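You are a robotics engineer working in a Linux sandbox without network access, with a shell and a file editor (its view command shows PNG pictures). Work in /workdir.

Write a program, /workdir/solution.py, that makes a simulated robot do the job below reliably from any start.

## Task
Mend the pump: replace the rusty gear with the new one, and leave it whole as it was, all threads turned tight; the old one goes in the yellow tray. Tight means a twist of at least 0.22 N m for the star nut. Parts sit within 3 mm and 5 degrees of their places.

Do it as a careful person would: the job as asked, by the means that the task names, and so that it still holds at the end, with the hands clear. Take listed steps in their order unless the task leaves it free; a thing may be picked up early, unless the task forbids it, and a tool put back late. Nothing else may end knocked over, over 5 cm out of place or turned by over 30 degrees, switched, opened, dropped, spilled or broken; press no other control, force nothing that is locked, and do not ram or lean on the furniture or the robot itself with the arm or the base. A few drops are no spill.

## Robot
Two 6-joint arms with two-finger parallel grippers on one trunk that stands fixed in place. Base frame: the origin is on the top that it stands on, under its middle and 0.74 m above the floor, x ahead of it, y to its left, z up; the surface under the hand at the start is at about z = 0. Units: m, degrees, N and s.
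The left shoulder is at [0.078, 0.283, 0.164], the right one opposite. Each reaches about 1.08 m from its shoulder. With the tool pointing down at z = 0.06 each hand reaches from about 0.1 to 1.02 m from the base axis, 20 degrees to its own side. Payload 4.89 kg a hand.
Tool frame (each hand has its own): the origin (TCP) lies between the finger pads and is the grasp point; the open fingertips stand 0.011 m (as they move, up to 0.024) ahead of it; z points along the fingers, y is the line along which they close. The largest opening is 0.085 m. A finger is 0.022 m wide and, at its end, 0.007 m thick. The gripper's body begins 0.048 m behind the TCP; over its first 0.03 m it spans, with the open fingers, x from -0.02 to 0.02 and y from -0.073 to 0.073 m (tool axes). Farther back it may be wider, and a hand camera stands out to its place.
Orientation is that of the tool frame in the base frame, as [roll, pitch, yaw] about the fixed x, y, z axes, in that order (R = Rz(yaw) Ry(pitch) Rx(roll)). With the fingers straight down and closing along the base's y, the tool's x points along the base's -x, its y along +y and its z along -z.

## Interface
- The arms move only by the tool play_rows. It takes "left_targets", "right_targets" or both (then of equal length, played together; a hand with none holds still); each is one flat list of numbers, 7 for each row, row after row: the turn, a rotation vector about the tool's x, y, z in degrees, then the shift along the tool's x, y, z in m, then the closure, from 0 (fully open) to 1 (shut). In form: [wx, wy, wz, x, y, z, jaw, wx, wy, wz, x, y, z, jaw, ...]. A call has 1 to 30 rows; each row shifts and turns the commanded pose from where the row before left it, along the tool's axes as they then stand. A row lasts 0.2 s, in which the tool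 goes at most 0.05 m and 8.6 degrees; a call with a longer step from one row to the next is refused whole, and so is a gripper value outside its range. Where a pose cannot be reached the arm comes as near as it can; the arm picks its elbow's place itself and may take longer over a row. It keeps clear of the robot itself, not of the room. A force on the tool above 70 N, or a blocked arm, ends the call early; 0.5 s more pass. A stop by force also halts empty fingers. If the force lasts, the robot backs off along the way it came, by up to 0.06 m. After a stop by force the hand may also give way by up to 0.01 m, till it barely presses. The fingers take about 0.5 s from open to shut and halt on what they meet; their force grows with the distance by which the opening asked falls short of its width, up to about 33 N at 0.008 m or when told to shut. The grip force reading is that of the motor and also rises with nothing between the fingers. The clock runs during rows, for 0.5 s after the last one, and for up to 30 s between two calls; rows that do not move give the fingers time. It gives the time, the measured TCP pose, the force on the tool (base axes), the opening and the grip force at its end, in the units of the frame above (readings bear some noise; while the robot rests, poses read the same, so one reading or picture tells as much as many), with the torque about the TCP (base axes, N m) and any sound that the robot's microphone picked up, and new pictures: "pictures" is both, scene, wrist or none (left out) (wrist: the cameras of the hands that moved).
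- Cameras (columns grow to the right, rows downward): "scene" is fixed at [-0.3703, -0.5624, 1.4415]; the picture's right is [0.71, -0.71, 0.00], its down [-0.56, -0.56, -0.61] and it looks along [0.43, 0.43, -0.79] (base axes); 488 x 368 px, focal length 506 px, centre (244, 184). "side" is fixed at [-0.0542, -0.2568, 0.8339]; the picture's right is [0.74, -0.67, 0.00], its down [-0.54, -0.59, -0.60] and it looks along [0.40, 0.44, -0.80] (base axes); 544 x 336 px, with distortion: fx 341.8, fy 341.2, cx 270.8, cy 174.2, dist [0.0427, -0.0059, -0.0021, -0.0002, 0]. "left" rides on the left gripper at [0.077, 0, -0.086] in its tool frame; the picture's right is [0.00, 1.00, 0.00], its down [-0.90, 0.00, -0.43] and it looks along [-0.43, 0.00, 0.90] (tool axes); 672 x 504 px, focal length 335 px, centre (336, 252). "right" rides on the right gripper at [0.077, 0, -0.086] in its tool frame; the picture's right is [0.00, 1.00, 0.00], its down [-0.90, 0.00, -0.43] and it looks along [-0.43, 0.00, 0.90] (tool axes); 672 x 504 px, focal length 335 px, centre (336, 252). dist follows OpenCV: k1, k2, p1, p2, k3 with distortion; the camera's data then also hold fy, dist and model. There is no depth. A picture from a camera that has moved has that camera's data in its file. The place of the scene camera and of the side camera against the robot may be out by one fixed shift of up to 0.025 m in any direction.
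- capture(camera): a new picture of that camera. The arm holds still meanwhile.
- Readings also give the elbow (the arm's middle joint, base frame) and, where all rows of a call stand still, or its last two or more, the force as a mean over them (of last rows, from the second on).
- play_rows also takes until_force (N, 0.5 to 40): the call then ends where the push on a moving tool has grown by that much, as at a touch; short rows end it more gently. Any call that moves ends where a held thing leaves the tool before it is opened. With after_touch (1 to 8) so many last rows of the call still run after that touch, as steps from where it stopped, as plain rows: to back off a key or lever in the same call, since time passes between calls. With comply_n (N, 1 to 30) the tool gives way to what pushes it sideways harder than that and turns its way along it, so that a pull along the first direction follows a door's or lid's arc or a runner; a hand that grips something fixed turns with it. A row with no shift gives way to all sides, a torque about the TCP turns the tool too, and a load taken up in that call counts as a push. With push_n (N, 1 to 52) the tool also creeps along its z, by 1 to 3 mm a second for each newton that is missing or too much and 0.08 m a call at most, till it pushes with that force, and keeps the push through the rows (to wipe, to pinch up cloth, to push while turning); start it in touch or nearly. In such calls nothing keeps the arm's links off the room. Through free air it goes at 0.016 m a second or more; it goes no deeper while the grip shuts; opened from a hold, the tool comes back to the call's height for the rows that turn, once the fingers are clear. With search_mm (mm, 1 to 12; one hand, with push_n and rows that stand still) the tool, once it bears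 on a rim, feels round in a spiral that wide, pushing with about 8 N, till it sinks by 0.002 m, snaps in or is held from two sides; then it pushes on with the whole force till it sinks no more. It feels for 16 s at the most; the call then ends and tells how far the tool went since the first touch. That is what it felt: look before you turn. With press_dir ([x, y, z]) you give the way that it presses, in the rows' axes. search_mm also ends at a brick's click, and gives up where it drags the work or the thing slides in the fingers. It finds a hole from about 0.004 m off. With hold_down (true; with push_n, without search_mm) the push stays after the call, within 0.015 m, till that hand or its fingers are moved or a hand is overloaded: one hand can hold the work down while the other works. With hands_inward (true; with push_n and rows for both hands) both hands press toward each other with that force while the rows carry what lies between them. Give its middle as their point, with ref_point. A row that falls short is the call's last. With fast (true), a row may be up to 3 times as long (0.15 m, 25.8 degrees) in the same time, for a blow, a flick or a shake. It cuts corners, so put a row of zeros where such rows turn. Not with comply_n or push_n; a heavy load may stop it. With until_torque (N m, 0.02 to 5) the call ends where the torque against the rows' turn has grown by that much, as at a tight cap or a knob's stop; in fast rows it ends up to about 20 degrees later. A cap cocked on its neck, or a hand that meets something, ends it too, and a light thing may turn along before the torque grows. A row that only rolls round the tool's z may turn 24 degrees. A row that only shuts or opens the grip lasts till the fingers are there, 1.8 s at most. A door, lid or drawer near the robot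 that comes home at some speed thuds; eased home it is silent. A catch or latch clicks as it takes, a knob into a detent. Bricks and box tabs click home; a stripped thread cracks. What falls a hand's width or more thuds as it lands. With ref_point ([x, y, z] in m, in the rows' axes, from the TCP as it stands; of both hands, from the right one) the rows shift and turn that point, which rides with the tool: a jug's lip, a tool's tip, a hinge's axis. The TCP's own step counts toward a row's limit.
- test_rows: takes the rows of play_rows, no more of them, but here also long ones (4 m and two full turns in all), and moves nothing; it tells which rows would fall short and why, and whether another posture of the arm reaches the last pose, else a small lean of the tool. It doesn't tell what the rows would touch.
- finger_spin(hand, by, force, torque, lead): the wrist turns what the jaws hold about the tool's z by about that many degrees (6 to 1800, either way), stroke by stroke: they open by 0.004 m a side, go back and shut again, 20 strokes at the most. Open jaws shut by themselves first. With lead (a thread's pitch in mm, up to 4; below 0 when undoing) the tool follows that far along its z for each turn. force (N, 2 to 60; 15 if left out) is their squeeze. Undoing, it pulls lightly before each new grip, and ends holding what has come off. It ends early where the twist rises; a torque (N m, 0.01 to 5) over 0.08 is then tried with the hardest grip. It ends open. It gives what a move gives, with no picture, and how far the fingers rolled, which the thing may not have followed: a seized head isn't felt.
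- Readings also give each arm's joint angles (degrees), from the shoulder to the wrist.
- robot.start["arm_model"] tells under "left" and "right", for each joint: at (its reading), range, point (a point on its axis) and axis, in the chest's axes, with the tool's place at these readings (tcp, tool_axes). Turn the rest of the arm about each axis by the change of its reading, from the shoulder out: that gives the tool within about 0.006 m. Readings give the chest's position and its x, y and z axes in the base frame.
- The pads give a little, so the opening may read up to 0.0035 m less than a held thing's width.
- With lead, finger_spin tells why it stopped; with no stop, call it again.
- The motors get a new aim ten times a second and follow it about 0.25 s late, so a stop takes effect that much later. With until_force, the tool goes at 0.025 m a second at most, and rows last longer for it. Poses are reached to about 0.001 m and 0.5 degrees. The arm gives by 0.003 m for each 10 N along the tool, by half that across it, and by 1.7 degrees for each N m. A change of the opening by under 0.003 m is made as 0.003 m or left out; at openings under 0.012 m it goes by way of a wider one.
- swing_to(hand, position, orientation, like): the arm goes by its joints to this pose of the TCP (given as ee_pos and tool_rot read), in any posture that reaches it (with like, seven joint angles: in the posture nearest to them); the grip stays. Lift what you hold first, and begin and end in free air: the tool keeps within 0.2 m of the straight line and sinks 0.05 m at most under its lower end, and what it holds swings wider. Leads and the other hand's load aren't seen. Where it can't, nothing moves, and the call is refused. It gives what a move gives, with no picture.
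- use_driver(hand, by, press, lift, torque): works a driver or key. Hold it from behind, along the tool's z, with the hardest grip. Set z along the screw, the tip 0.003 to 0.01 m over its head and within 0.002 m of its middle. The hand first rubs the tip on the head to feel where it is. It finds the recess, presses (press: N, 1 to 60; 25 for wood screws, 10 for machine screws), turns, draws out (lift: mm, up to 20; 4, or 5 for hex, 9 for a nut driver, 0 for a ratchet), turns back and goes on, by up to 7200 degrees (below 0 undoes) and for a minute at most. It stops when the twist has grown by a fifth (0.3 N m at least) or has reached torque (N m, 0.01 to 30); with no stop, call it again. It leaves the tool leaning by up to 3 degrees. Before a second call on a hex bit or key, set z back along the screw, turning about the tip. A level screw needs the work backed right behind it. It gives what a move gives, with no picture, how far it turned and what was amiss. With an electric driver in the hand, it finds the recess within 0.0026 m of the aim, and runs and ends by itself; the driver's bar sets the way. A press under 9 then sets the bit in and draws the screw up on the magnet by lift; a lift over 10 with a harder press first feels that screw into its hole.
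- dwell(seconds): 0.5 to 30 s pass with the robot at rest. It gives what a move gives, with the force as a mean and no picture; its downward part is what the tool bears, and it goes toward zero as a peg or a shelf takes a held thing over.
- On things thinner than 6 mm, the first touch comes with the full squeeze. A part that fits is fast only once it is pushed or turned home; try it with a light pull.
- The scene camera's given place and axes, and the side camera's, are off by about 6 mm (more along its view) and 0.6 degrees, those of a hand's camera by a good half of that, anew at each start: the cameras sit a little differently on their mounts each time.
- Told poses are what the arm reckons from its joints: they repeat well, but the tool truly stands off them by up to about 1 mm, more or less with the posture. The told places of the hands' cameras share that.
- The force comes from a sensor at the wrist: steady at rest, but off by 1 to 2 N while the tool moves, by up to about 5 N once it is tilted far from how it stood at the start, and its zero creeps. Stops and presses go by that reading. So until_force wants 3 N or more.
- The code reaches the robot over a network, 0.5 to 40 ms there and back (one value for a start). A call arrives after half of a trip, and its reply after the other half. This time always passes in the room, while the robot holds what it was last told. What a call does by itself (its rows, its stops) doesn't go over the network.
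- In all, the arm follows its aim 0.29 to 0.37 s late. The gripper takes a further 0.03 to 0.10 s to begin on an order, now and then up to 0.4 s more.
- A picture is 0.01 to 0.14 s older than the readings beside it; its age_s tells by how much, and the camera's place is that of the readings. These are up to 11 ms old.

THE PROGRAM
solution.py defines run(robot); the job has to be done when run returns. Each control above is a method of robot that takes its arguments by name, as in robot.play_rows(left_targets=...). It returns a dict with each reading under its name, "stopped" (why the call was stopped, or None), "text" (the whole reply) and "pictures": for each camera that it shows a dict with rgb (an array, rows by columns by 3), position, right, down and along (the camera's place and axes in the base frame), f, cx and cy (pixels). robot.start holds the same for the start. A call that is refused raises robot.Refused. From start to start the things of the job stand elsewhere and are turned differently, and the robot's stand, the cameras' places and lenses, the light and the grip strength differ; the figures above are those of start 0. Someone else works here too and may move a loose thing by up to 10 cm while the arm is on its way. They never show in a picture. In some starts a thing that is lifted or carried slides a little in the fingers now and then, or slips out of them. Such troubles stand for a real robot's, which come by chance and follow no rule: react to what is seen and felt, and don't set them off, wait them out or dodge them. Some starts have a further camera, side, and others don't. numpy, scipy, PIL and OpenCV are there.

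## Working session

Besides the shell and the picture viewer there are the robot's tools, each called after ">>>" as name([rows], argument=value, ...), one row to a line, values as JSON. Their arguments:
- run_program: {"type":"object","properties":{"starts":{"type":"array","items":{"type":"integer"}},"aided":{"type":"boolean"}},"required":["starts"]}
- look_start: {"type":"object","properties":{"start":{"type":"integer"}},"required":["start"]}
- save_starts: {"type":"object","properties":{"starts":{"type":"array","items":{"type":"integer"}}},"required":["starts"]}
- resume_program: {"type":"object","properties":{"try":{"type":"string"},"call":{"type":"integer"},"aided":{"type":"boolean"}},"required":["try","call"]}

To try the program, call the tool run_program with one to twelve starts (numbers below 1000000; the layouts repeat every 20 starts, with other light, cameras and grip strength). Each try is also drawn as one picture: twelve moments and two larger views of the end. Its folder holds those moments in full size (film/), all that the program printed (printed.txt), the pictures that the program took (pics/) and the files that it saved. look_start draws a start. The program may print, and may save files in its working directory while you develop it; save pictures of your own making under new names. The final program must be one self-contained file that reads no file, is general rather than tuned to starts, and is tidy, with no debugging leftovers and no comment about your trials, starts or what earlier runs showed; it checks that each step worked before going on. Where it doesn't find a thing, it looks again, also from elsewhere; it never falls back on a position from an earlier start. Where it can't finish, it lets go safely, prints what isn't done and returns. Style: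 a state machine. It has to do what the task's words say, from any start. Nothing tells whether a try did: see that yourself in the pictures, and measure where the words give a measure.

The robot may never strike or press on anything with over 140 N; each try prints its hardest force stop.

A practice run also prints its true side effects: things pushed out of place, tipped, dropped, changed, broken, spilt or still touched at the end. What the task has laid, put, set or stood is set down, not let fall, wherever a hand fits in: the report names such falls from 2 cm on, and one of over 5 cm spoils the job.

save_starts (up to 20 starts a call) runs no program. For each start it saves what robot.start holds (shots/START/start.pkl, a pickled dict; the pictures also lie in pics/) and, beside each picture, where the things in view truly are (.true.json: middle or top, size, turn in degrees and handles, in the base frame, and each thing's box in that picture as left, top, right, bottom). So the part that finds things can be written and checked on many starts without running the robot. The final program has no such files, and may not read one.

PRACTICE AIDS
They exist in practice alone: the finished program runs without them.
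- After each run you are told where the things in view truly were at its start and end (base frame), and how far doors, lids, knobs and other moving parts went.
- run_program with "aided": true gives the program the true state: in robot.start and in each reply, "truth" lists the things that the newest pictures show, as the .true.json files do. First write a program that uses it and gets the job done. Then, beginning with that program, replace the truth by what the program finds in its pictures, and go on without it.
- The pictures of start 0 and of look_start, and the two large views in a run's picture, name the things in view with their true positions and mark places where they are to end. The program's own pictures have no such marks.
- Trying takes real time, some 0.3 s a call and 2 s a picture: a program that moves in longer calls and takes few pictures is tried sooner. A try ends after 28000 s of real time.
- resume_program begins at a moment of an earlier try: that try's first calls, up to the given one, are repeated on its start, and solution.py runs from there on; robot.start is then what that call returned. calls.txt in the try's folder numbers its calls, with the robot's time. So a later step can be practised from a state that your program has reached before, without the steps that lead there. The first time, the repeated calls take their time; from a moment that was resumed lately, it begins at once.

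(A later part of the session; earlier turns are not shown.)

```bash
cd /workdir && cat src/a_head.py src/b_parts.py && cat dev/off.py && ls runs | tail -30
```

```text
"""Mend the gear pump with the right hand and its camera.

The pump is stripped (star nuts, cover, bearing plate), the rusty gear goes into the tray, the new
gear takes its place, and the pump is closed again and tightened.  Every part is found by fitting
its edges to the hand camera's pictures; every contact is made under a force guard.

Lengths are metres and angles degrees, except in the drawings of the parts, which are in mm.
Poses are 4 x 4 matrices in the base frame.
"""
import itertools
import math
import re
from collections import namedtuple
from functools import cached_property

import cv2
import numpy as np
from scipy import ndimage
from scipy.spatial.transform import Rotation

MM = 0.001


# ---------------------------------------------------------------------------------------- poses

def frame(rotation=np.eye(3), position=(0, 0, 0)):
    pose = np.eye(4)
    pose[:3, :3], pose[:3, 3] = rotation, position
    return pose


def turn(axis, angle):
    return frame(Rotation.from_euler(axis, angle, degrees=True).as_matrix())


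def shift(x=0.0, y=0.0, z=0.0):
    return frame(position=(x, y, z))


def level(x, y, z, yaw):
    return shift(x, y, z) @ turn('z', yaw)


def nudge(step):
    """The pose that shifts by step[:3] and turns by the rotation vector step[3:6]."""
    return frame(Rotation.from_rotvec(step[3:6], degrees=True).as_matrix(), step[:3])


def invert(pose):
    return frame(pose[:3, :3].T, -pose[:3, :3].T @ pose[:3, 3])


def apply(pose, points):
    return points @ pose[:3, :3].T + pose[:3, 3]


def rotation_vector(rotation):
    return Rotation.from_matrix(rotation).as_rotvec(degrees=True)


def wrap(angle, period=360.0):
    return (angle + period / 2) % period - period / 2


def yaw_of(pose):
    return math.degrees(math.atan2(pose[1, 0] - pose[0, 1], pose[0, 0] + pose[1, 1]))


def tilt_of(pose):
    return math.degrees(math.acos(np.clip(pose[2, 2], -1, 1)))


def pitch_of(held):
    """The tilt that the hand has when the part in it stands upright."""
    return math.degrees(math.atan2(held[0, 2], -held[2, 2]))


def apart(a, b):
    """Distance between two poses as seen from above."""
    return float(np.linalg.norm(a[:2, 3] - b[:2, 3]))


def angle_between(a, b):
    return float(np.linalg.norm(rotation_vector(a[:3, :3] @ b[:3, :3].T)))


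DOWN = turn('y', 180)


def hand_pose(x, y, z, yaw, tilt=0.0):
    """Fingers down; a tilt of CAMERA_TILT makes the camera look straight down instead."""
    return level(x, y, z, yaw) @ DOWN @ turn('y', tilt)


# ---------------------------------------------------------------------------------------- parts

def circle(radius, x=0.0, y=0.0, corners=48, phase=0.0):
    angle = np.linspace(0, 2 * np.pi, corners, endpoint=False) + math.radians(phase)
    return np.stack([x + radius * np.cos(angle), y + radius * np.sin(angle)], 1)


def oblong(length, width, radius):
    arcs = []
    for quarter, (x, y) in enumerate([(1, 1), (-1, 1), (-1, -1), (1, -1)]):
        arc = np.roll(circle(radius, x * (length / 2 - radius), y * (width / 2 - radius)), -12 * quarter, 0)
        arcs.append(arc[:13])
    return np.vstack(arcs)


def star():
    ring = circle(1.0, corners=96)
    return ring * (17.88 + 2.5 * np.cos(6 * np.arctan2(ring[:, 1], ring[:, 0])))[:, None]


def teeth():
    flank = [(13.9, 2.65), (18.0, 1.9), (20.3, 0.75)]
    tooth = np.array([(r, -half, 0) for r, half in flank] + [(r, half, 0) for r, half in flank[::-1]])
    return np.vstack([apply(turn('z', 15 + 30 * k), tooth)[:, :2] for k in range(12)])


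class Prism:
    """A counter-clockwise outline drawn up from z0 to z1; `edges` names those that show well."""
    CELL = 0.5

    def __init__(self, outline, z0, z1, edges='top foot', hole=False):
        self.outline, self.z0, self.z1 = np.array(outline, float), z0, z1
        self.edges, self.hole = edges, hole

    @cached_property
    def _field(self):
        corner = self.outline.min(0) - 4
        size = np.ceil((self.outline.max(0) + 4 - corner) / self.CELL).astype(int)
        inside = np.zeros(size[::-1], np.uint8)
        cv2.fillPoly(inside, [np.round((self.outline - corner) / self.CELL * 16).astype(np.int32)], 1, shift=4)
        field = ndimage.distance_transform_edt(1 - inside) - ndimage.distance_transform_edt(inside)
        return corner, size, field * self.CELL

    def distance(self, points):
        """Signed distance of points from the prism, in mm."""
        corner, size, field = self._field
        cell = (points[:, :2] - corner) / self.CELL
        index = np.clip(np.round(cell), 0, size - 1).astype(int)
        side = field[index[:, 1], index[:, 0]] + np.linalg.norm(cell - index, axis=1) * self.CELL
        cap = np.maximum(self.z0 - points[:, 2], points[:, 2] - self.z1)
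        outside = np.hypot(np.maximum(side, 0), np.maximum(cap, 0))
        return outside + np.minimum(np.maximum(side, cap), 0)

    def rim(self, z, spacing):
        """Points along the outline at a height, and the directions in which it runs there."""
        loop = np.vstack([self.outline, self.outline[:1]])
        run = np.r_[0, np.cumsum(np.linalg.norm(np.diff(loop, axis=0), axis=1))]
        at = np.linspace(0, run[-1], max(16, int(run[-1] / spacing)), endpoint=False)

        def along(s):
            s = s % run[-1]
            return np.stack([np.interp(s, run, loop[:, 0]), np.interp(s, run, loop[:, 1]), z + 0 * s], 1)

        way = along(at + 0.4) - along(at - 0.4)
        return along(at), way / np.linalg.norm(way, axis=1, keepdims=True)

    def edge_points(self, spacing):
        """Points on the edges, as rows of: place, way of the edge, and normals of the faces that meet there."""
        up, rows = np.array([0.0, 0.0, 1.0]), [np.zeros((0, 4, 3))]
        for name, z, cap in (('top', self.z1, up), ('foot', self.z0, -up)):
            if name in self.edges:
                rim, way = self.rim(z, spacing)
                rows.append(np.stack(np.broadcast_arrays(rim, way, cap, np.cross(way, -up if self.hole else up)), 1))
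        if 'side' in self.edges:
            corners = np.c_[self.outline, np.zeros(len(self.outline))]
            walls = np.cross(np.roll(corners, -1, 0) - corners, up)
            walls /= np.linalg.norm(walls, axis=1, keepdims=True)
            rows += [np.stack(np.broadcast_arrays(corners + z * up, up, np.roll(walls, 1, 0), walls), 1)
                     for z in np.arange(self.z0 + spacing, self.z1 - spacing / 2, 1.5 * spacing)]
        return np.vstack(rows)


class Shape:
    """A rigid part: its solid, its edges, and spots (x, y, z, colour) that tell it from others.

    The spots are listed by the part's tilt; `tumbles` are the ways in which it may lie after a fall.
    """

    def __init__(self, prisms, spots=None, tumbles=(), period=360, spacing=2.5):
        self.prisms, self.tumbles, self.period = prisms, [np.eye(4), *tumbles], period
        self.spots = {tilt: [(np.array(spot[:3]) * MM, spot[3]) for spot in listed]
                      for tilt, listed in (spots or {0: []}).items()}
        edges = np.vstack([prism.edge_points(spacing) for prism in prisms])
        self.points, self.ways, self.faces = edges[:, 0] * MM, edges[:, 1], edges[:, 2:]
        self.skin = np.vstack([prism.rim(z, 8.0)[0] for prism in prisms for z in (prism.z1, prism.z0)]) * MM
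        self.corners = np.array([(x, y, z) for prism in prisms if not prism.hole for x, y in prism.outline
                                 for z in (prism.z1, prism.z0)]) * MM
        self.height = self.skin[:, 2].max()
        self.radius = np.linalg.norm(self.skin[:, :2], axis=1).max()

    def spots_at(self, pose):
        return self.spots[min(self.spots, key=lambda tilt: abs(tilt - tilt_of(pose)))]

    def lowest(self, pose):
        return float(apply(pose, self.corners)[:, 2].min())

    def lay(self, pose, z):
        """A pose raised or lowered until the part's lowest point is at a height."""
        return shift(z=z - self.lowest(pose)) @ pose

    def distance(self, points):
        """Signed distance of points, given in the part's frame, from its solid."""
        points = points / MM
        nearest = np.full(len(points), np.inf)
        for prism in self.prisms:
            distance = prism.distance(points)
            nearest = np.maximum(nearest, -distance) if prism.hole else np.minimum(nearest, distance)
        return nearest * MM

    def visible(self, eye):
        """Which edge points show from a place given in the part's frame; sides show as silhouettes."""
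        sight = eye - self.points
        sight /= np.linalg.norm(sight, axis=1, keepdims=True)
        first, second = (sight[:, None] * self.faces).sum(2).T
        facing = np.where(self.ways[:, 2] > 0, (first * second < 0) & (np.abs(sight[:, 2]) < 0.7),
                          (first > 0.05) | (second > 0.15))
        steps = np.r_[1.5, 3:20:2, 22:110:4] * MM
        rays = self.points[facing, None] + sight[facing, None] * steps[:, None]
        facing[facing] = self.distance(rays.reshape(-1, 3)).reshape(-1, len(steps)).min(1) > -0.45 * MM
        return facing


STUD, AXLE = 51, 18
ARROW = [(-1, -2.5), (13.3, -2.5), (13.3, -7.8), (25, 0), (13.3, 7.8), (13.3, 2.5), (-1, 2.5)]


def ring_of_spots(radius, z, colour, count=6):
    return [(x, y, z, colour) for x, y in circle(radius, corners=count)]


def gear_shape(colour):
    return Shape([Prism(teeth(), 0.4, 19.6, 'top foot side'), Prism(circle(9, corners=24), 0, 38.5, 'side'),
                  Prism(circle(7.55), 38.5, 40, 'top'), Prism(circle(4), 0, 16, 'foot', True)],
                 {0: [(0, 0, 40, colour)] + ring_of_spots(12, 20, colour),
                  90: [(0, 0, z, colour) for z in (24, 14, 19, 30, 35)]},
                 [turn('x', tilt) for tilt in (30, 60, 90, 120)], period=30, spacing=1.3)


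LEANING = [turn(axis, side * tilt) for axis, tilt in (('y', 12), ('y', 28), ('x', 20), ('x', 45)) for side in (1, -1)]
NUT = Shape([Prism(circle(10.6), 0, 9, 'foot side'), Prism(star(), 9, 22, 'top foot side'),
             Prism(circle(4.5), 1, 22, 'top', True), Prism(circle(4.1), 0, 9, 'foot', True)],
            {0: [(0, 0, 22, 'any')] + ring_of_spots(9, 22, 'dark'),
             100: [(0, 0, 15, 'any')] + ring_of_spots(15, 16, 'dark'),
             180: [(0, 0, 0, 'any')] + ring_of_spots(7.5, 0, 'yellow')},
            [turn('x', tilt) for tilt in (25, 51, 90, 120, 150, 180)], period=60, spacing=1.5)
PLATE = Shape([Prism(oblong(130, 58, 16), 0, 10)]
              + [Prism(circle(r, x), -1, 10, 'top', True)
                 for r, x in ((4.75, STUD), (4.75, -STUD), (9.7, AXLE), (9.7, -AXLE))],
              {0: [(0, 0, 10, 'yellow')] + [(x, y, 10, 'yellow') for x in (-48, 0, 48) for y in (-19, 19)]},
              LEANING[::2], period=180)
COVER = Shape([Prism(oblong(130, 58, 16), 0, 18), Prism(ARROW, 17, 18, 'top')]
              + [Prism(circle(r, x), -1, 18, 'top', True) for r, x in ((4.9, STUD), (4.9, -STUD), (6.9, -AXLE))],
              {0: [(15, 0, 18, 'red'), (6, 0, 18, 'red')]
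               + [(x, y, 18, 'grey') for x in (-26, 0, 26) for y in (-19, 19)]}, LEANING)
NEW_GEAR, OLD_GEAR = gear_shape('grey'), gear_shape('rust')
TRAY = Shape([Prism(oblong(160, 120, 8), 0, 25), Prism(oblong(154, 114, 5), 4, 26, '', True)],
             {0: [(x, y, 4, 'yellow') for x in (-58, 0, 58) for y in (-38, 38)]}, period=180, spacing=4)

HOUSING = [Prism(oblong(170, 80, 3), 0, 12, ''), Prism(oblong(124, 52, 14), 12, 50, ''),
           *[Prism(circle(7.1, x, y, 6, 30), 12, 17.4, 'top') for x in (74, -74) for y in (28, -28)],
           *[Prism(oblong(12, 24, 1) + (0, y), 24, 36, '') for y in (37, -37)]]
OPEN_PUMP = Shape([*HOUSING, *[Prism(circle(21.4, x), 30, 50, 'top', True) for x in (AXLE, -AXLE)],
                   *[Prism(circle(4, x), 50, 86, '') for x in (STUD, -STUD)],
                   *[Prism(circle(3, x), 86, 87, 'top') for x in (STUD, -STUD)],
                   Prism(circle(3.5, AXLE), 30, 45, 'top'), Prism(circle(17, -AXLE), 30, 50, ''),
                   Prism(circle(9, -AXLE), 50, 70, ''), Prism(circle(6, -AXLE), 70, 95, ''),
                   Prism(circle(4.75, -AXLE), 95, 96, 'top')], spacing=2)
DRIVE_GEAR = Shape([Prism(teeth(), 0, 19.6, 'top'), Prism(circle(9), 20, 40, ''), Prism(circle(6), 40, 66, '')],
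                   period=30, spacing=1.3)
WHOLE_PUMP = Shape([*HOUSING, Prism(oblong(130, 58, 16), 50, 78, 'top'), Prism(ARROW, 77, 78, 'top'),
                    Prism(circle(6, -AXLE), 78, 96, ''),
                    *[Prism(circle(21, x), 84, 100, '') for x in (STUD, -STUD)],
                    *[Prism(circle(4.45, x), 90, 100, 'top', True) for x in (STUD, -STUD)]],
                   {0: [(15, 0, 78, 'red'), (6, 0, 78, 'red')]
                    + [(x, y, 78, 'grey') for x in (-12, 12) for y in (-20, 20)]
                    + [(x, y, 100, 'dark') for x in (STUD, -STUD) for y in (-11, 11)]}, spacing=2)

import sys, pickle, glob, time, os
import numpy as np, cv2
np.set_printoptions(precision=2, suppress=True, linewidth=170)
src=''.join(open(f).read() for f in sorted(glob.glob('/workdir/src/[a-y]_*.py')))
exec(compile(src,'sol','exec'))
def load(f,cam):
    d=pickle.load(open(f,'rb'))
    v=View(d['pic'],d['tool'] if 'tool' in d else frame(d['R'],d['p']),d.get('w',0.0853),cam); v.truth=d.get('truth') or []; v.name=f; v.d=d
    return v
def truth(views,name):
    for v in views:
        for t in v.truth:
            if t['name']==name: return t
def draw(view,items,mask=True,sc=1,img=None):
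    im=cv2.resize(view.rgb,None,fx=sc,fy=sc,interpolation=cv2.INTER_CUBIC) if img is None else img
    if mask:
        cs,_=cv2.findContours(view.clear,cv2.RETR_LIST,cv2.CHAIN_APPROX_NONE); cv2.drawContours(im,[c*sc for c in cs],-1,(255,0,255),1)
    for shape,pose in items:
        p=invert(view.eye)@pose; i=view.edges_of(shape,p)
        for u in view.pixels(apply(p,shape.points[i])): cv2.circle(im,tuple(np.round(((u+0.5)*sc-0.5)*16).astype(int)),10,(255,40,0) ,-1,cv2.LINE_AA,4)
    return im
def sheet(ims,cols,out='/workdir/v/m.png',sc=1):
    h=max(i.shape[0] for i in ims); w=max(i.shape[1] for i in ims)
    M=np.zeros((h*((len(ims)+cols-1)//cols),w*cols,3),np.uint8)
    for k,i in enumerate(ims): M[k//cols*h:k//cols*h+i.shape[0],k%cols*w:k%cols*w+i.shape[1]]=i
    cv2.imwrite(out,cv2.resize(M,None,fx=sc,fy=sc,interpolation=cv2.INTER_AREA)[...,::-1])
def xyw(p): return np.r_[p[:3,3]*1e3,yaw_of(p)]
class Fake:
    class Refused(Exception): pass
    def __init__(s,n): s.start=pickle.load(open('/workdir/shots/%d/start.pkl'%(n%20),'rb'))
def job_from(f):
    d=pickle.load(open(f,'rb')); job=Job(Fake(int(re.search(r'start(\d+)',f).group(1))))
    job.camera.mount, job.camera.bench_hue = d['mount'], d['hue']
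    job.steps = job.steps[len(job.steps) - d['steps']:]
    job.sweep = d['sweep']; job.arm.aim, job.arm.opening, job.arm.holding = d['aim'], d['opening'], d['holding']
    for t in job.planner.things:
        t.place, t.pose, held, seat = d['things'][t.name]; t.lost = False
        if seat is not None: t.held, t.seat = held, seat
    R = job.planner.room; R.heights = d['heights'].astype(float)
    x, y, z = (R.CORNER[k] + R.CELL * np.arange(R.SIZE[k]) for k in range(3))
    solid = z < R.heights[..., None] - 1e-3
    for box in R.TRUNK:
        solid[np.ix_(*((axis >= low) & (axis <= high) for axis, (low, high) in zip((x, y, z), box)))] = True
    R.field = (ndimage.distance_transform_edt(~solid) - ndimage.distance_transform_edt(solid)) * R.CELL
    return job
def mapimg(job,sc=3):
    H=job.planner.room.heights
    im=cv2.applyColorMap((np.clip(H/0.3,0,1)*215+40*(H>0)).astype(np.uint8),cv2.COLORMAP_TURBO)[...,::-1].copy()
    im=cv2.resize(im,None,fx=sc,fy=sc,interpolation=cv2.INTER_NEAREST)
    for t in job.planner.things:
        for p in apply(t.pose,t.shape.skin): cv2.circle(im,(int((p[1]+0.6)/0.005*sc),int((p[0]+0.25)/0.005*sc)),0,(255,255,255),-1)
    return im[::-1,::-1].copy()
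019_start31
020_start24
021_start24
022_start24
023_start24
024_start24
025_start24
026_start24
027_start24
028_start24
029_start24
030_start33
030_start34
030_start36
030_start37
030_start38
030_start39
030_start40
030_start42
030_start43
030_start46
030_start47
030_start50
031_start34
032_start34
033_start34
034_start54
034_start57
034_start63
034_start67
```

```bash
cd /workdir && cat src/c_vision.py
```

```text
# --------------------------------------------------------------------------------------- vision

CAMERA_TILT = 25.5
CAMERA_MOUNT = shift(0.077, 0, -0.0863) @ turn('y', -CAMERA_TILT) @ turn('z', 90)


def fingertip(width):
    """How far the fingertips stand ahead of the TCP at an opening."""
    return float(np.interp(width, [0, 0.017, 0.038, 0.06, 0.0853], [0.0239, 0.024, 0.0225, 0.0186, 0.0105]))


def finger_links(width):
    """One finger as convex links, each between two sections (half depth, inner y, outer y, z)."""
    y, z = width / 2, fingertip(width)
    sections = [(0.011, y, y + 0.0075, z), (0.0115, y, y + 0.0105, z - 0.02), (0.014, y, y + 0.017, z - 0.036),
                (0.02, y - 0.002, y + 0.033, z - 0.043), (0.02, min(y, 0.03), max(y + 0.034, 0.066), -0.05)]
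    return [np.array([(side * x, edge, z) for x, *edges, z in pair for side in (-1, 1) for edge in edges])
            for pair in zip(sections, sections[1:])]


def sample(image, uv, blend=cv2.INTER_LINEAR):
    """The image's values at any array of pixel positions."""
    flat = uv.reshape(-1, 2).astype(np.float32)
    padded = np.vstack([flat, np.zeros((-len(flat) % 1024, 2), np.float32)]).reshape(-1, 1024, 2)
    if not len(padded):
        return np.zeros(uv.shape[:-1] + image.shape[2:], image.dtype)
    values = cv2.remap(image, padded, None, blend).reshape(-1, *image.shape[2:])
    return values[:len(flat)].reshape(uv.shape[:-1] + image.shape[2:])


class Camera:
    """What is learnt about the hand camera: how it sits on the tool and how it sees the bench."""

    def __init__(self):
        self.mount = CAMERA_MOUNT
        self.bench_hue = None


class View:
    """One picture of the hand camera, with the tool's pose and opening at that moment."""

    def __init__(self, picture, tool, width, camera):
        self.rgb, self.focal = picture['rgb'], picture['f']
        self.centre = np.array([picture['cx'], picture['cy']]) - 0.5
        self.tool, self.width, self.camera = tool, width, camera

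    @property
    def eye(self):
        return self.tool @ self.camera.mount

    def pixels(self, points):
        """Pixel positions of points given in the camera's frame."""
        return points[..., :2] / np.maximum(points[..., 2:], 1e-3) * self.focal + self.centre

    def project(self, points):
        return self.pixels(apply(invert(self.eye), points))

    def paint(self, mask, points, value):
        """Fill the convex outline of points given in the camera's frame."""
        outline = cv2.convexHull(np.clip(self.pixels(points), -5000, 5000).astype(np.int32))
        cv2.fillConvexPoly(mask, outline, value)

    @cached_property
    def framed(self):
        mask = np.zeros(self.rgb.shape[:2], np.uint8)
        mask[4:-34, 4:-4] = 1
        return mask

    @cached_property
    def clear(self):
        """Mask of the pixels that the fingers leave free."""
        mask = self.framed.copy()
        for link, side in itertools.product(finger_links(self.width), (1, -1)):
            self.paint(mask, apply(invert(self.camera.mount), link * (1, side, 1)), 0)
        return cv2.erode(mask, np.ones((9, 9), np.uint8))

    def shows(self, points):
        """Which points, given in the camera's frame, are in the picture and not behind a finger."""
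        uv = self.pixels(points)
        between = np.abs(apply(self.camera.mount, points)[..., 1]) < self.width / 2 + 0.0015
        return np.where(between, sample(self.framed, uv, cv2.INTER_NEAREST),
                        sample(self.clear, uv, cv2.INTER_NEAREST)) > 0

    @cached_property
    def smooth(self):
        return cv2.GaussianBlur(self.rgb.astype(np.float32), (0, 0), 0.7)

    @cached_property
    def tone(self):
        """Red and blue against green, and brightness, on a log scale on which the bench is zero."""
        log = np.log(cv2.GaussianBlur(self.rgb.astype(np.float32), (0, 0), 1.2) + 8)
        tone = np.dstack([log[..., 0] - log[..., 1], log[..., 2] - log[..., 1], log.mean(2)])
        seen = tone[::4, ::4][self.clear[::4, ::4] > 0]
        hue = self.camera.bench_hue
        if hue is None:
            counts, red, blue = np.histogram2d(seen[:, 0], seen[:, 1], np.arange(-1, 1, 0.02))
            i, j = np.unravel_index(ndimage.gaussian_filter(counts, 1.5).argmax(), counts.shape)
            hue = self.camera.bench_hue = np.array([red[i], blue[j]]) + 0.01
        bench = np.r_[hue, np.median(seen[:, 2])]
        for _ in range(3):
            near = np.linalg.norm(seen[:, :2] - bench[:2], axis=1) < 0.08
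            if near.mean() > 0.05:
                bench = np.median(seen[near], axis=0)
        return tone - bench.astype(np.float32)

    @cached_property
    def colours(self):
        red, blue, light = self.tone.transpose(2, 0, 1)
        masks = {'any': np.ones(red.shape, bool),
                 'bench': (np.hypot(red, blue) < 0.1) & (light > -1.1),
                 'grey': (blue > 0.08) & (blue < 0.65) & (red > 0) & (red < 0.45) & (light > -0.75),
                 'dark': (red < 0.5) & ((light < -0.7) | (blue > 0.08) & (red > 0) & (light < -0.2)),
                 'yellow': (blue < -0.15) & (red > 0.1) & (red < 0.75),
                 'red': (red > 0.55) & (blue > 0),
                 'rust': (red > 0.38) & (red > blue + 0.3) & (blue > -0.45) & (blue < 0.3)}
        return {name: mask.astype(np.uint8) for name, mask in masks.items()}

    @cached_property
    def _tensor(self):
        log = np.log(self.smooth + 30)
        dx, dy = (cv2.Sobel(log, cv2.CV_32F, *order) / 8 for order in ((1, 0), (0, 1)))
        return np.dstack([(dx * dx - dy * dy).sum(2), 2 * (dx * dy).sum(2), (dx * dx + dy * dy).sum(2)])

    def edge_field(self, blur):
        """Each pixel's edge as a vector of twice its angle, of a length that saturates at 1."""
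        tensor = cv2.GaussianBlur(self._tensor, (0, 0), blur)
        return tensor[..., :2] / (tensor[..., 2:] + 0.03 ** 2)

    def normals(self, points, ways):
        """Pixel positions of edge points (camera's frame) and the edges' normals in the picture."""
        uv = self.pixels(points)
        run = self.pixels(points + ways * 0.0005) - uv
        run /= np.linalg.norm(run, axis=-1, keepdims=True) + 1e-9
        return uv, run[..., ::-1] * (1, -1)

    def agreement(self, field, points, ways):
        """For each edge point, from -1 to 1, how well the picture has an edge that runs its way."""
        uv, normal = self.normals(points, ways)
        seen = sample(field, uv)
        x, y = normal[..., 0], normal[..., 1]
        return seen[..., 0] * (x * x - y * y) + seen[..., 1] * 2 * x * y

    def edges_of(self, shape, pose):
        """Indices of the edge points that show, for a pose in the camera's frame."""
        return np.flatnonzero(shape.visible(invert(pose)[:3, 3]) & self.shows(apply(pose, shape.points)))

    def nearest_edges(self, uv, normal, reach):
        """Offsets, along the normals, of the best edges within `reach` pixels, and where there is one."""
        offsets = np.arange(-reach - 1, reach + 1.01, 0.5)
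        profile = sample(self.smooth, uv[:, None] + offsets[:, None] * normal[:, None], cv2.INTER_CUBIC)
        slope = np.linalg.norm(profile[:, 2:] - profile[:, :-2], axis=2)
        before, here, after = slope[:, :-2], slope[:, 1:-1], slope[:, 2:]
        offsets = offsets[2:-2]
        peaks = (here >= before) & (here >= after) & (here > 3)
        best = (np.sqrt(here) * peaks * np.exp(-0.5 * (offsets / reach) ** 2 * 2)).argmax(1)
        a, b, c, found = (array[np.arange(len(best)), best] for array in (before, here, after, peaks))
        return offsets[best] + 0.25 * (a - c) / np.minimum(a - 2 * b + c, -1e-6), found, b


def fit(views, shape, place, sigma, reaches):
    """Least-squares fit of a shape's edges to pictures.

    place(x, view) is the shape's pose in the camera's frame; x starts at zero, and sigma is how far
    each of its entries is expected to stray.  The search for edges narrows through `reaches` (pixels).
    """
    sigma = np.array(sigma, float)
    x = np.zeros(len(sigma))
    for stage, reach in enumerate(reaches):
        if stage % 3 == 0:
            shown = [view.edges_of(shape, place(x * sigma, view)) for view in views]
        errors, slopes, weights = [], [], []
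        for view, index in zip(views, shown):
            pose, points = place(x * sigma, view), shape.points[index]
            uv, normal = view.normals(apply(pose, points), shape.ways[index] @ pose[:3, :3].T)
            offset, found, strength = view.nearest_edges(uv, normal, reach)
            moves = [view.pixels(apply(place((x + 0.01 * unit) * sigma, view), points)) - uv for unit in np.eye(len(x))]
            errors.append(offset[found])
            slopes.append((np.array(moves) * normal).sum(2).T[found] * 100)
            weights.append(strength[found] / (strength[found] + 6))
        errors, slopes, weights = map(np.concatenate, (errors, slopes, weights))
        step = np.zeros(len(x))
        for _ in range(5):
            weight = weights / (1 + ((errors - slopes @ step) / max(0.35, reach / 4)) ** 2)
            normal_matrix = slopes.T @ (slopes * weight[:, None]) + np.eye(len(x))
            step = np.linalg.solve(normal_matrix, slopes.T @ (weight * errors) - x)
        x += step
    return x * sigma


def likeness(view, shape, pose):
    """How well, up to 1, a picture shows a shape at a pose: by its edges, if its colours are there."""
    spots, pose = shape.spots_at(pose), invert(view.eye) @ pose
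    index = view.edges_of(shape, pose)
    if len(index) < 0.4 * shape.visible(invert(pose)[:3, 3]).sum() or len(index) < 15:
        return 0.0
    points, ways = apply(pose, shape.points[index]), shape.ways[index] @ pose[:3, :3].T
    offset, found, _ = view.nearest_edges(*view.normals(points, ways), 2.5)
    sharp = found * np.exp(-0.5 * (offset / 1.0) ** 2)
    edges = float(np.mean(sharp * np.clip(1.5 * view.agreement(view.edge_field(0.3), points, ways), 0, 1)))
    spots = [(view.pixels(apply(pose, spot)), colour) for spot, colour in spots if colour != 'any']
    hits = [sample(view.colours[colour], uv, cv2.INTER_NEAREST)
            for uv, colour in spots if sample(view.clear, uv, cv2.INTER_NEAREST)]
    return edges * min(1.0, float(np.mean(hits)) / 0.6) if hits else edges


SLIDING = [0.005, 0.005, 0.0003, 0.1, 0.1, 5]
ROLLING = [0.005, 0.005, 0.0003, 3, 3, 5]
TUMBLING = [0.005, 0.005, 0.005, 8, 8, 8]


def refine(views, shape, pose, sigma=SLIDING, reaches=(5, 3, 2, 2, 1.5, 1.5)):
    """The pose near a given one that fits best; sigma is along and about the base's axes."""
    middle = apply(pose, np.array([0, 0, shape.height / 2]))

    def moved(x):
        return shift(*middle) @ nudge(x) @ shift(*-middle) @ pose

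    return moved(fit(views, shape, lambda x, view: invert(view.eye) @ moved(x), sigma, reaches))


def search(view, shape, rest, centre, radius, room=None):
    """The likeliest poses of a shape that lies like `rest`, at any yaw, near a place and in the open."""
    to_camera = invert(view.eye)
    (anchor, colour), *spots = shape.spots_at(rest)
    anchor = apply(rest, anchor)
    pixel = max(view.eye[2, 3] - anchor[2], 0.1) / view.focal
    cell = max(1.6 * pixel, shape.radius / 28, 0.001)
    field = view.edge_field(0.65 * cell / pixel)
    span = np.arange(-radius, radius, cell)
    places = np.stack(np.broadcast_arrays(span[:, None] + centre[0], span + centre[1], anchor[2]), -1).reshape(-1, 3)
    seen = apply(to_camera, places)
    keep = view.shows(seen) & (sample(view.colours[colour], view.pixels(seen), cv2.INTER_NEAREST) > 0)
    if room:
        keep &= room.distance(places) > -0.008
    places, seen = places[keep], seen[keep]
    period = shape.period if abs(rest[2, 2]) > 0.99 else 360
    tops = np.flatnonzero(shape.visible(apply(invert(rest), anchor + (0, 0, 0.4))))
    tops = tops[np.random.default_rng(0).permutation(len(tops))[:90]]
    hits = []
    for yaw in np.linspace(0, period, max(4, int(math.radians(period) * shape.radius / cell / 1.5)), endpoint=False):
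        lying = turn('z', yaw) @ shift(*-anchor) @ rest
        rotated = frame(to_camera[:3, :3]) @ lying
        alive, misses = np.arange(len(places)), np.zeros(len(places))
        for spot, colour in spots:
            uv = view.pixels(seen[alive] + apply(rotated, spot))
            hidden = sample(view.clear, uv, cv2.INTER_NEAREST) == 0
            misses[alive] += np.where(hidden, 0.5, 1 - sample(view.colours[colour], uv, cv2.INTER_NEAREST))
            alive = alive[misses[alive] <= 0.35 * (len(spots) + 1)]
        points, ways = apply(rotated, shape.points[tops]), shape.ways[tops] @ rotated[:3, :3].T
        for used, kept in ((24, 400), (90, 12)):
            score = view.agreement(field, seen[alive, None] + points[:used], ways[:used]).mean(1)
            best = np.argsort(-score)[:kept]
            alive, score = alive[best], score[best]
        hits += [(value, shift(*places[k]) @ lying) for k, value in zip(alive, score)]
    poses = []
    for _, pose in sorted(hits, key=lambda hit: -hit[0]):
        if len(poses) < 5 and all(apart(pose, other) > 0.6 * shape.radius for other in poses):
            poses.append(pose)
    return poses


def detect(view, shape, centre, radius, rest=np.eye(4)):
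    """(likeness, pose) of all that looks like the shape in a picture, the best first."""
    poses = [refine([view], shape, pose, reaches=(5, 3, 2, 1.5)) for pose in search(view, shape, rest, centre, radius)]
    return sorted(((likeness(view, shape, pose), pose) for pose in poses), key=lambda hit: -hit[0])


def detect_tumbled(views, shape, grounds, room):
    """Like detect, for a part at any tilt: the last picture shows where, the others how far off.

    `grounds` lists (centre, radius, height) of what it may lie on.
    """
    fields, eye, starts = [view.edge_field(1.5) for view in views], views[-1].eye[:3, 3], []
    for tumble, (centre, radius, height) in itertools.product(shape.tumbles, grounds):
        for pose in search(views[-1], shape, shape.lay(tumble, height), centre, radius, room):
            ray = pose[:3, 3] - eye
            slides = np.outer(np.arange(-0.02, 0.021, 0.002), ray / ray[2])
            scores = np.zeros(len(slides))
            for view, field in zip(views, fields):
                seen, index = invert(view.eye), view.edges_of(shape, invert(view.eye) @ pose)
                if len(index) > 15:
                    points = apply(seen, apply(pose, shape.points[index]) + slides[:, None])
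                    scores += view.agreement(field, points, shape.ways[index] @ (seen @ pose)[:3, :3].T).mean(1)
            starts.append((scores.max(), shift(*slides[scores.argmax()]) @ pose))
    poses = [refine(views, shape, start, TUMBLING, (5, 4, 3, 2, 1.5, 1.5))
             for _, start in sorted(starts, key=lambda hit: -hit[0])[:20]]
    hits = [(np.mean(sorted(likeness(view, shape, pose) for view in views)[-2:]), pose) for pose in poses]
    return sorted(hits, key=lambda hit: -hit[0])


def settle_on(views, shape, pose, height):
    """The best fit near a pose of a part that touches a level surface."""
    if tilt_of(pose) < 6:
        fits = [pose, refine(views, shape, level(*pose[:2, 3], height, yaw_of(pose)))]
        scores = [likeness(views[-1], shape, fitted) for fitted in fits]
        return fits[int(scores[1] > scores[0] - 0.1)]
    axis = np.cross(pose[:3, 2], (0, 0, 1))
    axis = pose[:3, :3].T @ axis / (np.linalg.norm(axis) + 1e-9)
    starts = [pose @ nudge(np.r_[0, 0, 0, tip * axis]) @ turn('z', spin) for tip in (0, -5, 5) for spin in (0, -10, 10)]
    fits = [shape.lay(refine(views, shape, shape.lay(start, height), ROLLING), height) for start in starts]
    return max(fits, key=lambda fitted: sum(likeness(view, shape, fitted) for view in views))


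def calibrate(views, pump):
    """Fit the pump's pose and the camera's seat on the tool together; returns the pump's pose."""
    camera = views[0].camera
    mount = camera.mount

    def place(x, view):
        return invert(view.tool @ mount @ nudge(x[6:])) @ pump @ nudge(x[:6])

    sigma = [0.008, 0.008, 0.001, 0.05, 0.05, 2] + [0.004, 0.004, 0.008] + [0.3] * 3
    x = fit(views, WHOLE_PUMP, place, sigma, (14, 10, 7, 5, 3, 2, 2, 1.5, 1.5))
    camera.mount = mount @ nudge(x[6:])
    return pump @ nudge(x[:6])


def pose_in_hand(view, shape, held):
    """(likeness, pose in the tool's frame) of a part between the fingers that last sat at `held`.

    Flat pads let a part slide along the tool's x and z and pivot about y, and a round one turn.
    """
    to_camera = invert(view.camera.mount)
    pivot = shift(z=fingertip(view.width) - 0.008)

    def slid(pose, step):
        return pivot @ nudge(step) @ invert(pivot) @ pose

    def settle(start, sigma, reaches):
        pose = slid(start, fit([view], shape, lambda x, _: to_camera @ slid(start, x), sigma, reaches))
        return likeness(view, shape, view.tool @ pose), pose

    firm = settle(held, [0.002, 0.0005, 0.00005, 0.05, 0.05, 2], (3, 2, 1.5))
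    if firm[0] > 0.55 and np.linalg.norm(firm[1][:3, 3] - held[:3, 3]) < 0.0004:
        return firm
    loose = [0.005, 0.0005, 0.005, 0.5, 8, 3]
    best = settle(held, loose, (6, 4, 3, 2, 1.5, 1.5))
    if best[0] < 0.7:
        index = view.edges_of(shape, to_camera @ held)[::2]
        slides = np.array(list(itertools.product(np.arange(-0.018, 0.019, 0.0015), [0],
                                                 np.arange(-0.006, 0.016, 0.0015))))
        field, starts = view.edge_field(3.0), []
        for tilt in range(-36, 37, 3):
            tilted = slid(held, [0, 0, 0, 0, tilt, 0])
            points = apply(to_camera, apply(tilted, shape.points[index]) + slides[:, None])
            score = view.agreement(field, points, shape.ways[index] @ (to_camera @ tilted)[:3, :3].T).mean(1)
            starts.append((score.max(), shift(*slides[score.argmax()]) @ tilted))
        starts = [start for _, start in sorted(starts, key=lambda hit: -hit[0])[:4]]
        best = max([best] + [settle(start, loose, (6, 4, 3, 2, 1.5, 1.5)) for start in starts], key=lambda hit: hit[0])
    return best
```

```bash
cd /workdir && cat src/e_arm.py src/f_plan.py
```

```text
# ------------------------------------------------------------------------------------------ arm

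OPEN = 0.085
SHUT = 0.0


class Slipped(Exception):
    """The held part has left the fingers."""


class Setback(Exception):
    """A step did not work this time."""


class Arm:
    """Moves one arm by poses in the base frame.

    Rows count from the commanded pose, which is never told; it is tracked here, and the noisy
    poses that the arm reaches in free air are filtered into it.
    """
    LANDING = np.diag([0.00035 ** 2] * 3 + [0.0025 ** 2] * 3)
    SIDEWAYS, WRIST_RADIUS, WRIST = 0.133, 0.055, np.array([0, 0, -0.242])

    def __init__(self, robot, side):
        self.robot, self.side, self.reply = robot, side, robot.start
        self.base = np.array(robot.start['arm_model'][side]['point'][0][:2])
        self.opening = OPEN
        self.holding = None
        self.trust_reading()

    def read(self, name):
        return np.array(self.reply[f'{self.side}_{name}'], float)

    @property
    def pose(self):
        return frame(Rotation.from_euler('xyz', self.read('tool_rot'), degrees=True).as_matrix(), self.read('ee_pos'))

    @property
    def width(self):
        return float(self.read('gripper_width'))

    @property
    def torque(self):
        return float(self.read('moment')[2])

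    def trust_reading(self):
        self.aim, self.doubt = self.pose, self.LANDING.copy()

    def bearing(self, pose):
        """The direction in which the arm stretches out for a pose; the wrist rolls 175 either way of it."""
        x, y = apply(pose, self.WRIST)[:2] - self.base
        sideways = math.asin(min(1.0, self.SIDEWAYS / math.hypot(x, y)))
        return math.degrees(math.atan2(y, x) - (sideways if self.side == 'right' else -sideways))

    def heading(self, pose):
        """The tool's yaw, counted so that it is within the wrist's range."""
        return self.bearing(pose) + wrap(yaw_of(pose @ DOWN) - self.bearing(pose))

    def wrist_points(self, pose):
        """Points in the joints that stand out from the tool's axis, behind the hand."""
        aside = turn('z', self.bearing(pose))[:3, 1]
        back = np.cross(aside, pose[:3, 2])
        return apply(pose, self.WRIST) + 0.1 * back / np.linalg.norm(back) - np.outer((0, 0.07, 0.14), aside)

    def line(self, start, end, step, swivel=8.0):
        """Poses along the straight way from start (left out) to end."""
        first, last = self.heading(start), self.heading(end)
        upright = turn('z', -first)[:3, :3] @ start[:3, :3]
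        lean = rotation_vector(turn('z', -last)[:3, :3] @ end[:3, :3] @ upright.T)
        way = end[:3, 3] - start[:3, 3]
        count = max(1, math.ceil(np.linalg.norm(way) / step),
                    math.ceil(math.hypot(last - first, np.linalg.norm(lean)) / swivel))
        return [level(*(start[:3, 3] + t * way), first + t * (last - first)) @ nudge(np.r_[0, 0, 0, t * lean])
                @ frame(upright) for t in np.arange(1, count + 1) / count]

    def trace(self, waypoints, step, swivel=8.0):
        return [pose for start, end in zip([self.aim] + waypoints, waypoints)
                for pose in self.line(start, end, step, swivel)]

    @staticmethod
    def row(step, opening):
        return [*rotation_vector(step[:3, :3]), *step[:3, 3], min(1.0, max(0.0, 1 - opening / 0.086))]

    def rows(self, poses, opening):
        return [self.row(invert(a) @ b, opening) for a, b in zip([self.aim] + poses, poses)]

    def rest(self, opening, count=1):
        return [self.row(np.eye(4), opening)] * count

    def roll(self, yaw, rise, opening, per_row=24):
        """Rows that turn a downward tool about its axis while it rises."""
        count = max(1, math.ceil(abs(yaw) / per_row))
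        return [self.row(level(0, 0, -rise / count, -yaw / count), opening)] * count

    def targets(self, rows):
        return {f'{self.side}_targets': [float(value) for row in rows for value in row]}

    def first_out_of_reach(self, waypoints, opening):
        """Index of the first waypoint that the arm would fall short of, or None."""
        legs = [self.line(a, b, 1.0, 80) for a, b in zip([self.aim] + waypoints, waypoints)]
        owners = [k for k, leg in enumerate(legs) for _ in leg]
        text = self.robot.test_rows(**self.targets(self.rows(sum(legs, []), opening)))['text']
        short = re.search(r'fall short: row (\d+)', text)
        return owners[int(short.group(1)) - 1] if short else None

    def play(self, rows, free=False, **guards):
        """Play rows; True if a guard stopped them.  `free` says that the tool ends touching nothing."""
        for first in range(0, len(rows), 30):
            batch, start = rows[first:first + 30], self.aim
            self.reply = self.robot.play_rows(**self.targets(batch), **guards)
            self.opening = (1 - batch[-1][6]) * 0.086
            for row in batch:
                self.aim = self.aim @ nudge(np.r_[row[3:6], row[:3]])
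            way = self.aim[:3, 3] - start[:3, 3]
            spread = np.eye(6)
            spread[:3, 3:] = np.cross(way, np.eye(3))
            self.doubt = spread @ self.doubt @ spread.T + 0.02 * self.LANDING
            stopped = self.reply['stopped'] or ''
            if "row's line" in stopped:
                self.aim = shift(*(way * (way @ (self.pose - self.aim)[:3, 3]) / (way @ way))) @ self.aim
            elif stopped or 'push_n' in guards:
                self.trust_reading()
            elif free and first + 30 >= len(rows):
                stopped = self._land()
            if self.holding and ('left the tool' in stopped or self.width < self.holding - 0.006):
                self.holding = None
                raise Slipped
            if stopped and 'asked' not in stopped and 'left the tool' not in stopped:
                raise Setback(stopped)
            if stopped:
                return True
        return False

    def _land(self):
        """Correct the aim by the pose reached in free air; says so if the arm fell short."""
        turned = np.radians(rotation_vector(self.pose[:3, :3] @ self.aim[:3, :3].T))
        error = np.r_[(self.pose - self.aim)[:3, 3], turned]
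        if np.linalg.norm(error[:3]) > 0.003:
            self.trust_reading()
            return 'the arm fell short' if np.linalg.norm(error[:3]) > 0.008 else ''
        self.doubt[:3, :3] += np.diag(np.where(np.abs(error[:3]) > 0.0012, error[:3] ** 2, 0))
        gain = self.doubt @ np.linalg.inv(self.doubt + self.LANDING)
        change, self.doubt = gain @ error, self.doubt - gain @ self.doubt
        self.aim = frame(Rotation.from_rotvec(change[3:]).as_matrix() @ self.aim[:3, :3], self.aim[:3, 3] + change[:3])
        return ''

    def move(self, *waypoints, opening=None):
        """Go through free air."""
        opening = self.opening if opening is None else opening
        poses = self.trace(list(waypoints), 0.03 if self.holding else 0.045)
        self.play(self.rows(poses, opening) + self.rest(opening), free=True)

    def feel(self, target, force, step=0.0025):
        """Go slowly toward a pose; True if a touch of that force came first."""
        return self.play(self.rows(self.trace([target], step), self.opening), free=True, until_force=force)

    def grip(self, opening):
        self.play(self.rest(opening))


# ------------------------------------------------------------------------------------- planning

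class Thing:
    """Something of the job, and where it was last known to be; `sure` is the likeness that tells it."""

    def __init__(self, name, shape, place='bench', sure=0.5):
        self.name, self.shape, self.place, self.sure = name, shape, place, sure
        self.pose, self.tumbled, self.lost = None, False, True

    def distance(self, points):
        return self.shape.distance(apply(invert(self.pose), points))

    def seen_at(self, pose):
        """Of the poses that look like the one seen, take that which has turned least."""
        turned = 0.0 if self.pose is None else yaw_of(invert(pose) @ self.pose)
        self.pose, self.lost = pose @ turn('z', turned - wrap(turned, self.shape.period)), False


# Across a width, at any multiple of `flats` degrees, with the pads down to a height above the part's foot
# and, if they come from its side, a depth past its axis.
Grip = namedtuple('Grip', 'width flats height depth', defaults=[0.008])


class Part(Thing):
    """A part that the hand moves.

    `seat` is its pose in the pump, where the fingertips stay above `floor`; `grips` are those for it
    standing and, if that differs, lying.  `held` is its pose in the tool's frame, and `stuck` the pose
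    at which a grip of it has just failed.
    """

    def __init__(self, name, shape, place, seat, grips, floor=0.0, sure=0.5):
        super().__init__(name, shape, place, sure)
        self.seat, self.grips, self.floor = seat, grips, floor
        self.held, self.stuck = None, None

    @property
    def grip(self):
        return self.grips[-1 if tilt_of(self.pose) > 25 else 0]

    def grip_yaws(self):
        """The hand's yaws at which the fingers close level on the part."""
        axes = [(self.pose @ turn('z', angle))[:3, 1] for angle in range(0, 360, self.grip.flats)]
        least = min(abs(z) for _, _, z in axes)
        return [math.degrees(math.atan2(-x, y)) for x, y, z in axes if abs(z) < least + 0.2]

    def tool_pose(self, yaw, tilt=0.0):
        """Where the hand grips the part: a slanting pad reaches past its axis and keeps its corner up."""
        tool = hand_pose(0, 0, 0, yaw, tilt)
        pitch = math.radians(pitch_of(invert(tool) @ self.pose))
        slant = abs(math.sin(pitch))
        aim = apply(self.pose, np.array([0, 0, self.grip.height + slant * (0.011 + self.grip.depth * math.cos(pitch))]))
        tips = shift(*aim) @ tool @ shift(z=self.grip.depth * slant)
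        floor = self.floor if self.place == 'pump' else self.shape.lowest(self.pose) + 0.0006
        corner = tips[2, 3] - 0.011 * abs(math.sin(math.radians(tilt)))
        return shift(z=max(0.0, floor - corner)) @ tips @ shift(z=-fingertip(self.grip.width))


def at_height(pose, z):
    return shift(z=z - pose[2, 3]) @ pose


def upright(tool, spot):
    """The tool's pose with the fingers straight down, over a spot."""
    return hand_pose(*spot[:2, 3], tool[2, 3], yaw_of(tool @ DOWN))


class Planner:
    """Finds ways for the hand and its load that keep clear of the room and of the things in it."""
    CRUISE, MARGIN, ROUGHNESS, HANDY_YAW = 0.115, 0.015, 0.004, 90

    def __init__(self, arm, things):
        self.arm, self.things, self.room = arm, things, Room([], [])
        self.posts = [(np.zeros(2), 0.12), (arm.base, 0.24), (arm.base * (1, -1), 0.24)]

    def obstacles(self, ignore=()):
        return [thing for thing in self.things if thing.place == 'bench' and not thing.lost and thing not in ignore]

    def outline(self, opening):
        """Points on the hand and on what it holds, in the tool's frame."""
        loads = [apply(thing.held, thing.shape.skin) for thing in self.things if thing.place == 'hand']
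        return np.vstack([hand_points(max(opening, self.arm.holding or 0.0))] + loads)

    def gaps(self, points, ignore=()):
        """Distances of points from the nearest obstacle."""
        gaps = self.room.distance(points)
        for thing in self.obstacles(ignore):
            near = np.linalg.norm(points - thing.pose[:3, 3], axis=-1) < thing.shape.radius + 0.1
            gaps[near] = np.minimum(gaps[near], thing.distance(points[near]))
        return gaps

    def clearance(self, poses, outline, ignore=()):
        points = np.vstack([apply(pose, outline) for pose in poses])
        wrist = np.vstack([self.arm.wrist_points(pose) for pose in poses])
        lowest = wrist[:, 2].min()
        for post, _ in self.posts:  # the arm itself keeps its wrist off the robot's body
            wrist = wrist[np.linalg.norm(wrist[:, :2] - post, axis=1) > 0.18]
        behind = self.room.distance(wrist).min(initial=lowest) - self.arm.WRIST_RADIUS
        return min(self.gaps(points, ignore).min(), behind)

    def awkwardness(self, pose):
        return abs(self.arm.heading(pose) - self.HANDY_YAW) / 180

    def crampedness(self, places):
        """A cost for places near the trunk or the arms' bases, where the arm gets in its own way."""
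        return sum(1.5 * np.maximum(0, room + 0.08 - np.linalg.norm(places[..., :2] - post, axis=-1))
                   for post, room in self.posts)

    def clear_of_posts(self, place):
        """The nearest place that an upright hand reaches beside the trunk and the bases."""
        for post, room in self.posts:
            place = post + (place - post) * max(1.0, room / max(np.linalg.norm(place - post), 0.01))
        return place

    def lookouts(self, place):
        """Poses from which the camera sees a place from near by, each from another side or height."""
        outline = self.outline(self.arm.opening)
        for z, yaw in ((0.17, 90), (0.2, 180), (0.2, 0), (0.27, 90), (0.25, -90)):
            for offset in ((0, 0), *circle(0.04, corners=8), *circle(0.08, corners=8)):
                pose = hand_pose(*self.clear_of_posts(place + offset), z, yaw)
                if self.clearance([pose], outline) > 0.008:
                    yield pose
                    break

    def drags(self, part):
        """(Pose of the shut hand on a part's top, shift) that would bring it into the open, the best first."""
        body, hand = apply(part.pose, part.shape.skin), hand_points(min(OPEN, part.grip.width + 0.024))
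        top, sole = np.r_[body[:, :2].mean(0), body[:, 2].max()], body * (1, 1, 0) + (0, 0, body[:, 2].min() + 0.006)
        shifts = []
        for direction in circle(1.0, corners=16):
            offsets = np.outer(np.arange(0.005, 0.151, 0.005), np.r_[direction, 0])
            scrapes = np.cumsum((self.gaps(sole + offsets[:, None], [part]) < 0.001).sum(1))
            for offset, scraped in zip(offsets[4::5], scrapes[4::5]):
                room = max(self.clearance([shift(*offset) @ part.tool_pose(yaw)], hand, [part])
                           for yaw in part.grip_yaws())
                shifts.append((0.002 * scraped - 3 * min(room, 0.015) + 0.05 * np.linalg.norm(offset)
                               + 0.3 * self.crampedness(top + offset), *offset))
        for _, *offset in sorted(shifts)[:20]:
            tools = [hand_pose(*top, yaw, tilt) @ shift(z=-fingertip(SHUT))
                     for tilt in (0, 20, -20) for yaw in (90, 45, 135, 0, 180)]
            for tool in tools:
                way = self.arm.line(shift(z=0.005) @ tool, shift(z=0.005) @ shift(*offset) @ tool, 0.015)
                if self.clearance(way, hand_points(SHUT), [part]) > 0.002:
                    yield tool, shift(*offset)

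    def leaning(self, pose, angle):
        """A pose tipped about its origin so that the wrist comes away from the nearest post."""
        away = min((pose[:2, 3] - post for post, _ in self.posts), key=np.linalg.norm)
        axis = np.array([-away[1], away[0], 0]) / np.linalg.norm(away)
        return frame(nudge(np.r_[0, 0, 0, angle * axis])[:3, :3] @ pose[:3, :3], pose[:3, 3])

    def cruising(self, pose, outline):
        """A pose raised, if need be, until the hand and its load pass over the pump."""
        return shift(z=max(0.0, self.CRUISE - apply(pose, outline)[:, 2].min())) @ pose

    def ways(self, start, goal):
        """Level ways between two poses, the plainest first."""
        lowest, highest = sorted((start[2, 3], goal[2, 3]))
        heights = [highest, highest + 0.07] + ([highest + 0.15] if highest < 0.25 else [lowest])
        for height in heights:
            yield [at_height(start, height), at_height(goal, height)]
        for height in heights:
            a, b = at_height(start, height), at_height(goal, height)
            middle = self.arm.line(a, b, 1.0, 360)[0] if apart(a, b) < 0.01 else frame(b[:3, :3], (a + b)[:3, 3] / 2)
            detours = [shift(x, y) @ middle for x, y in ((0.08, 0), (0.08, -0.08), (0, -0.1), (0, 0.1), (-0.08, 0))]
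            for via in [frame(a[:3, :3], b[:3, 3]), frame(b[:3, :3], a[:3, 3])] + detours:
                yield [a, via, b]

    def go(self, goal, opening=None, then=()):
        """Travel to a pose, if the arm reaches it and the poses that are to follow; tells whether it did."""
        opening = self.arm.opening if opening is None else opening
        outline = self.outline(opening)
        start, end = self.cruising(self.arm.aim, outline), self.cruising(goal, outline)
        if self.clearance(self.arm.line(end, goal, 0.015), outline, self.things) < -self.ROUGHNESS:
            return False
        there = apart(start, end) < 0.01 and abs(self.arm.heading(start) - self.arm.heading(end)) < 10
        needed = min(self.MARGIN, self.clearance([start, end], outline) - self.ROUGHNESS)
        for way in [[]] if there else self.ways(start, end):
            poses = [pose for a, b in zip(way, way[1:]) for pose in self.arm.line(a, b, 0.015)]
            if poses and self.clearance(poses, outline) < needed:
                continue
            short = self.arm.first_out_of_reach([*way, goal, *then], OPEN if self.arm.holding else opening)
            if short is None:
                self.arm.move(*way, goal, opening=opening)
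                return True
            if short >= len(way):
                break
        return False
```

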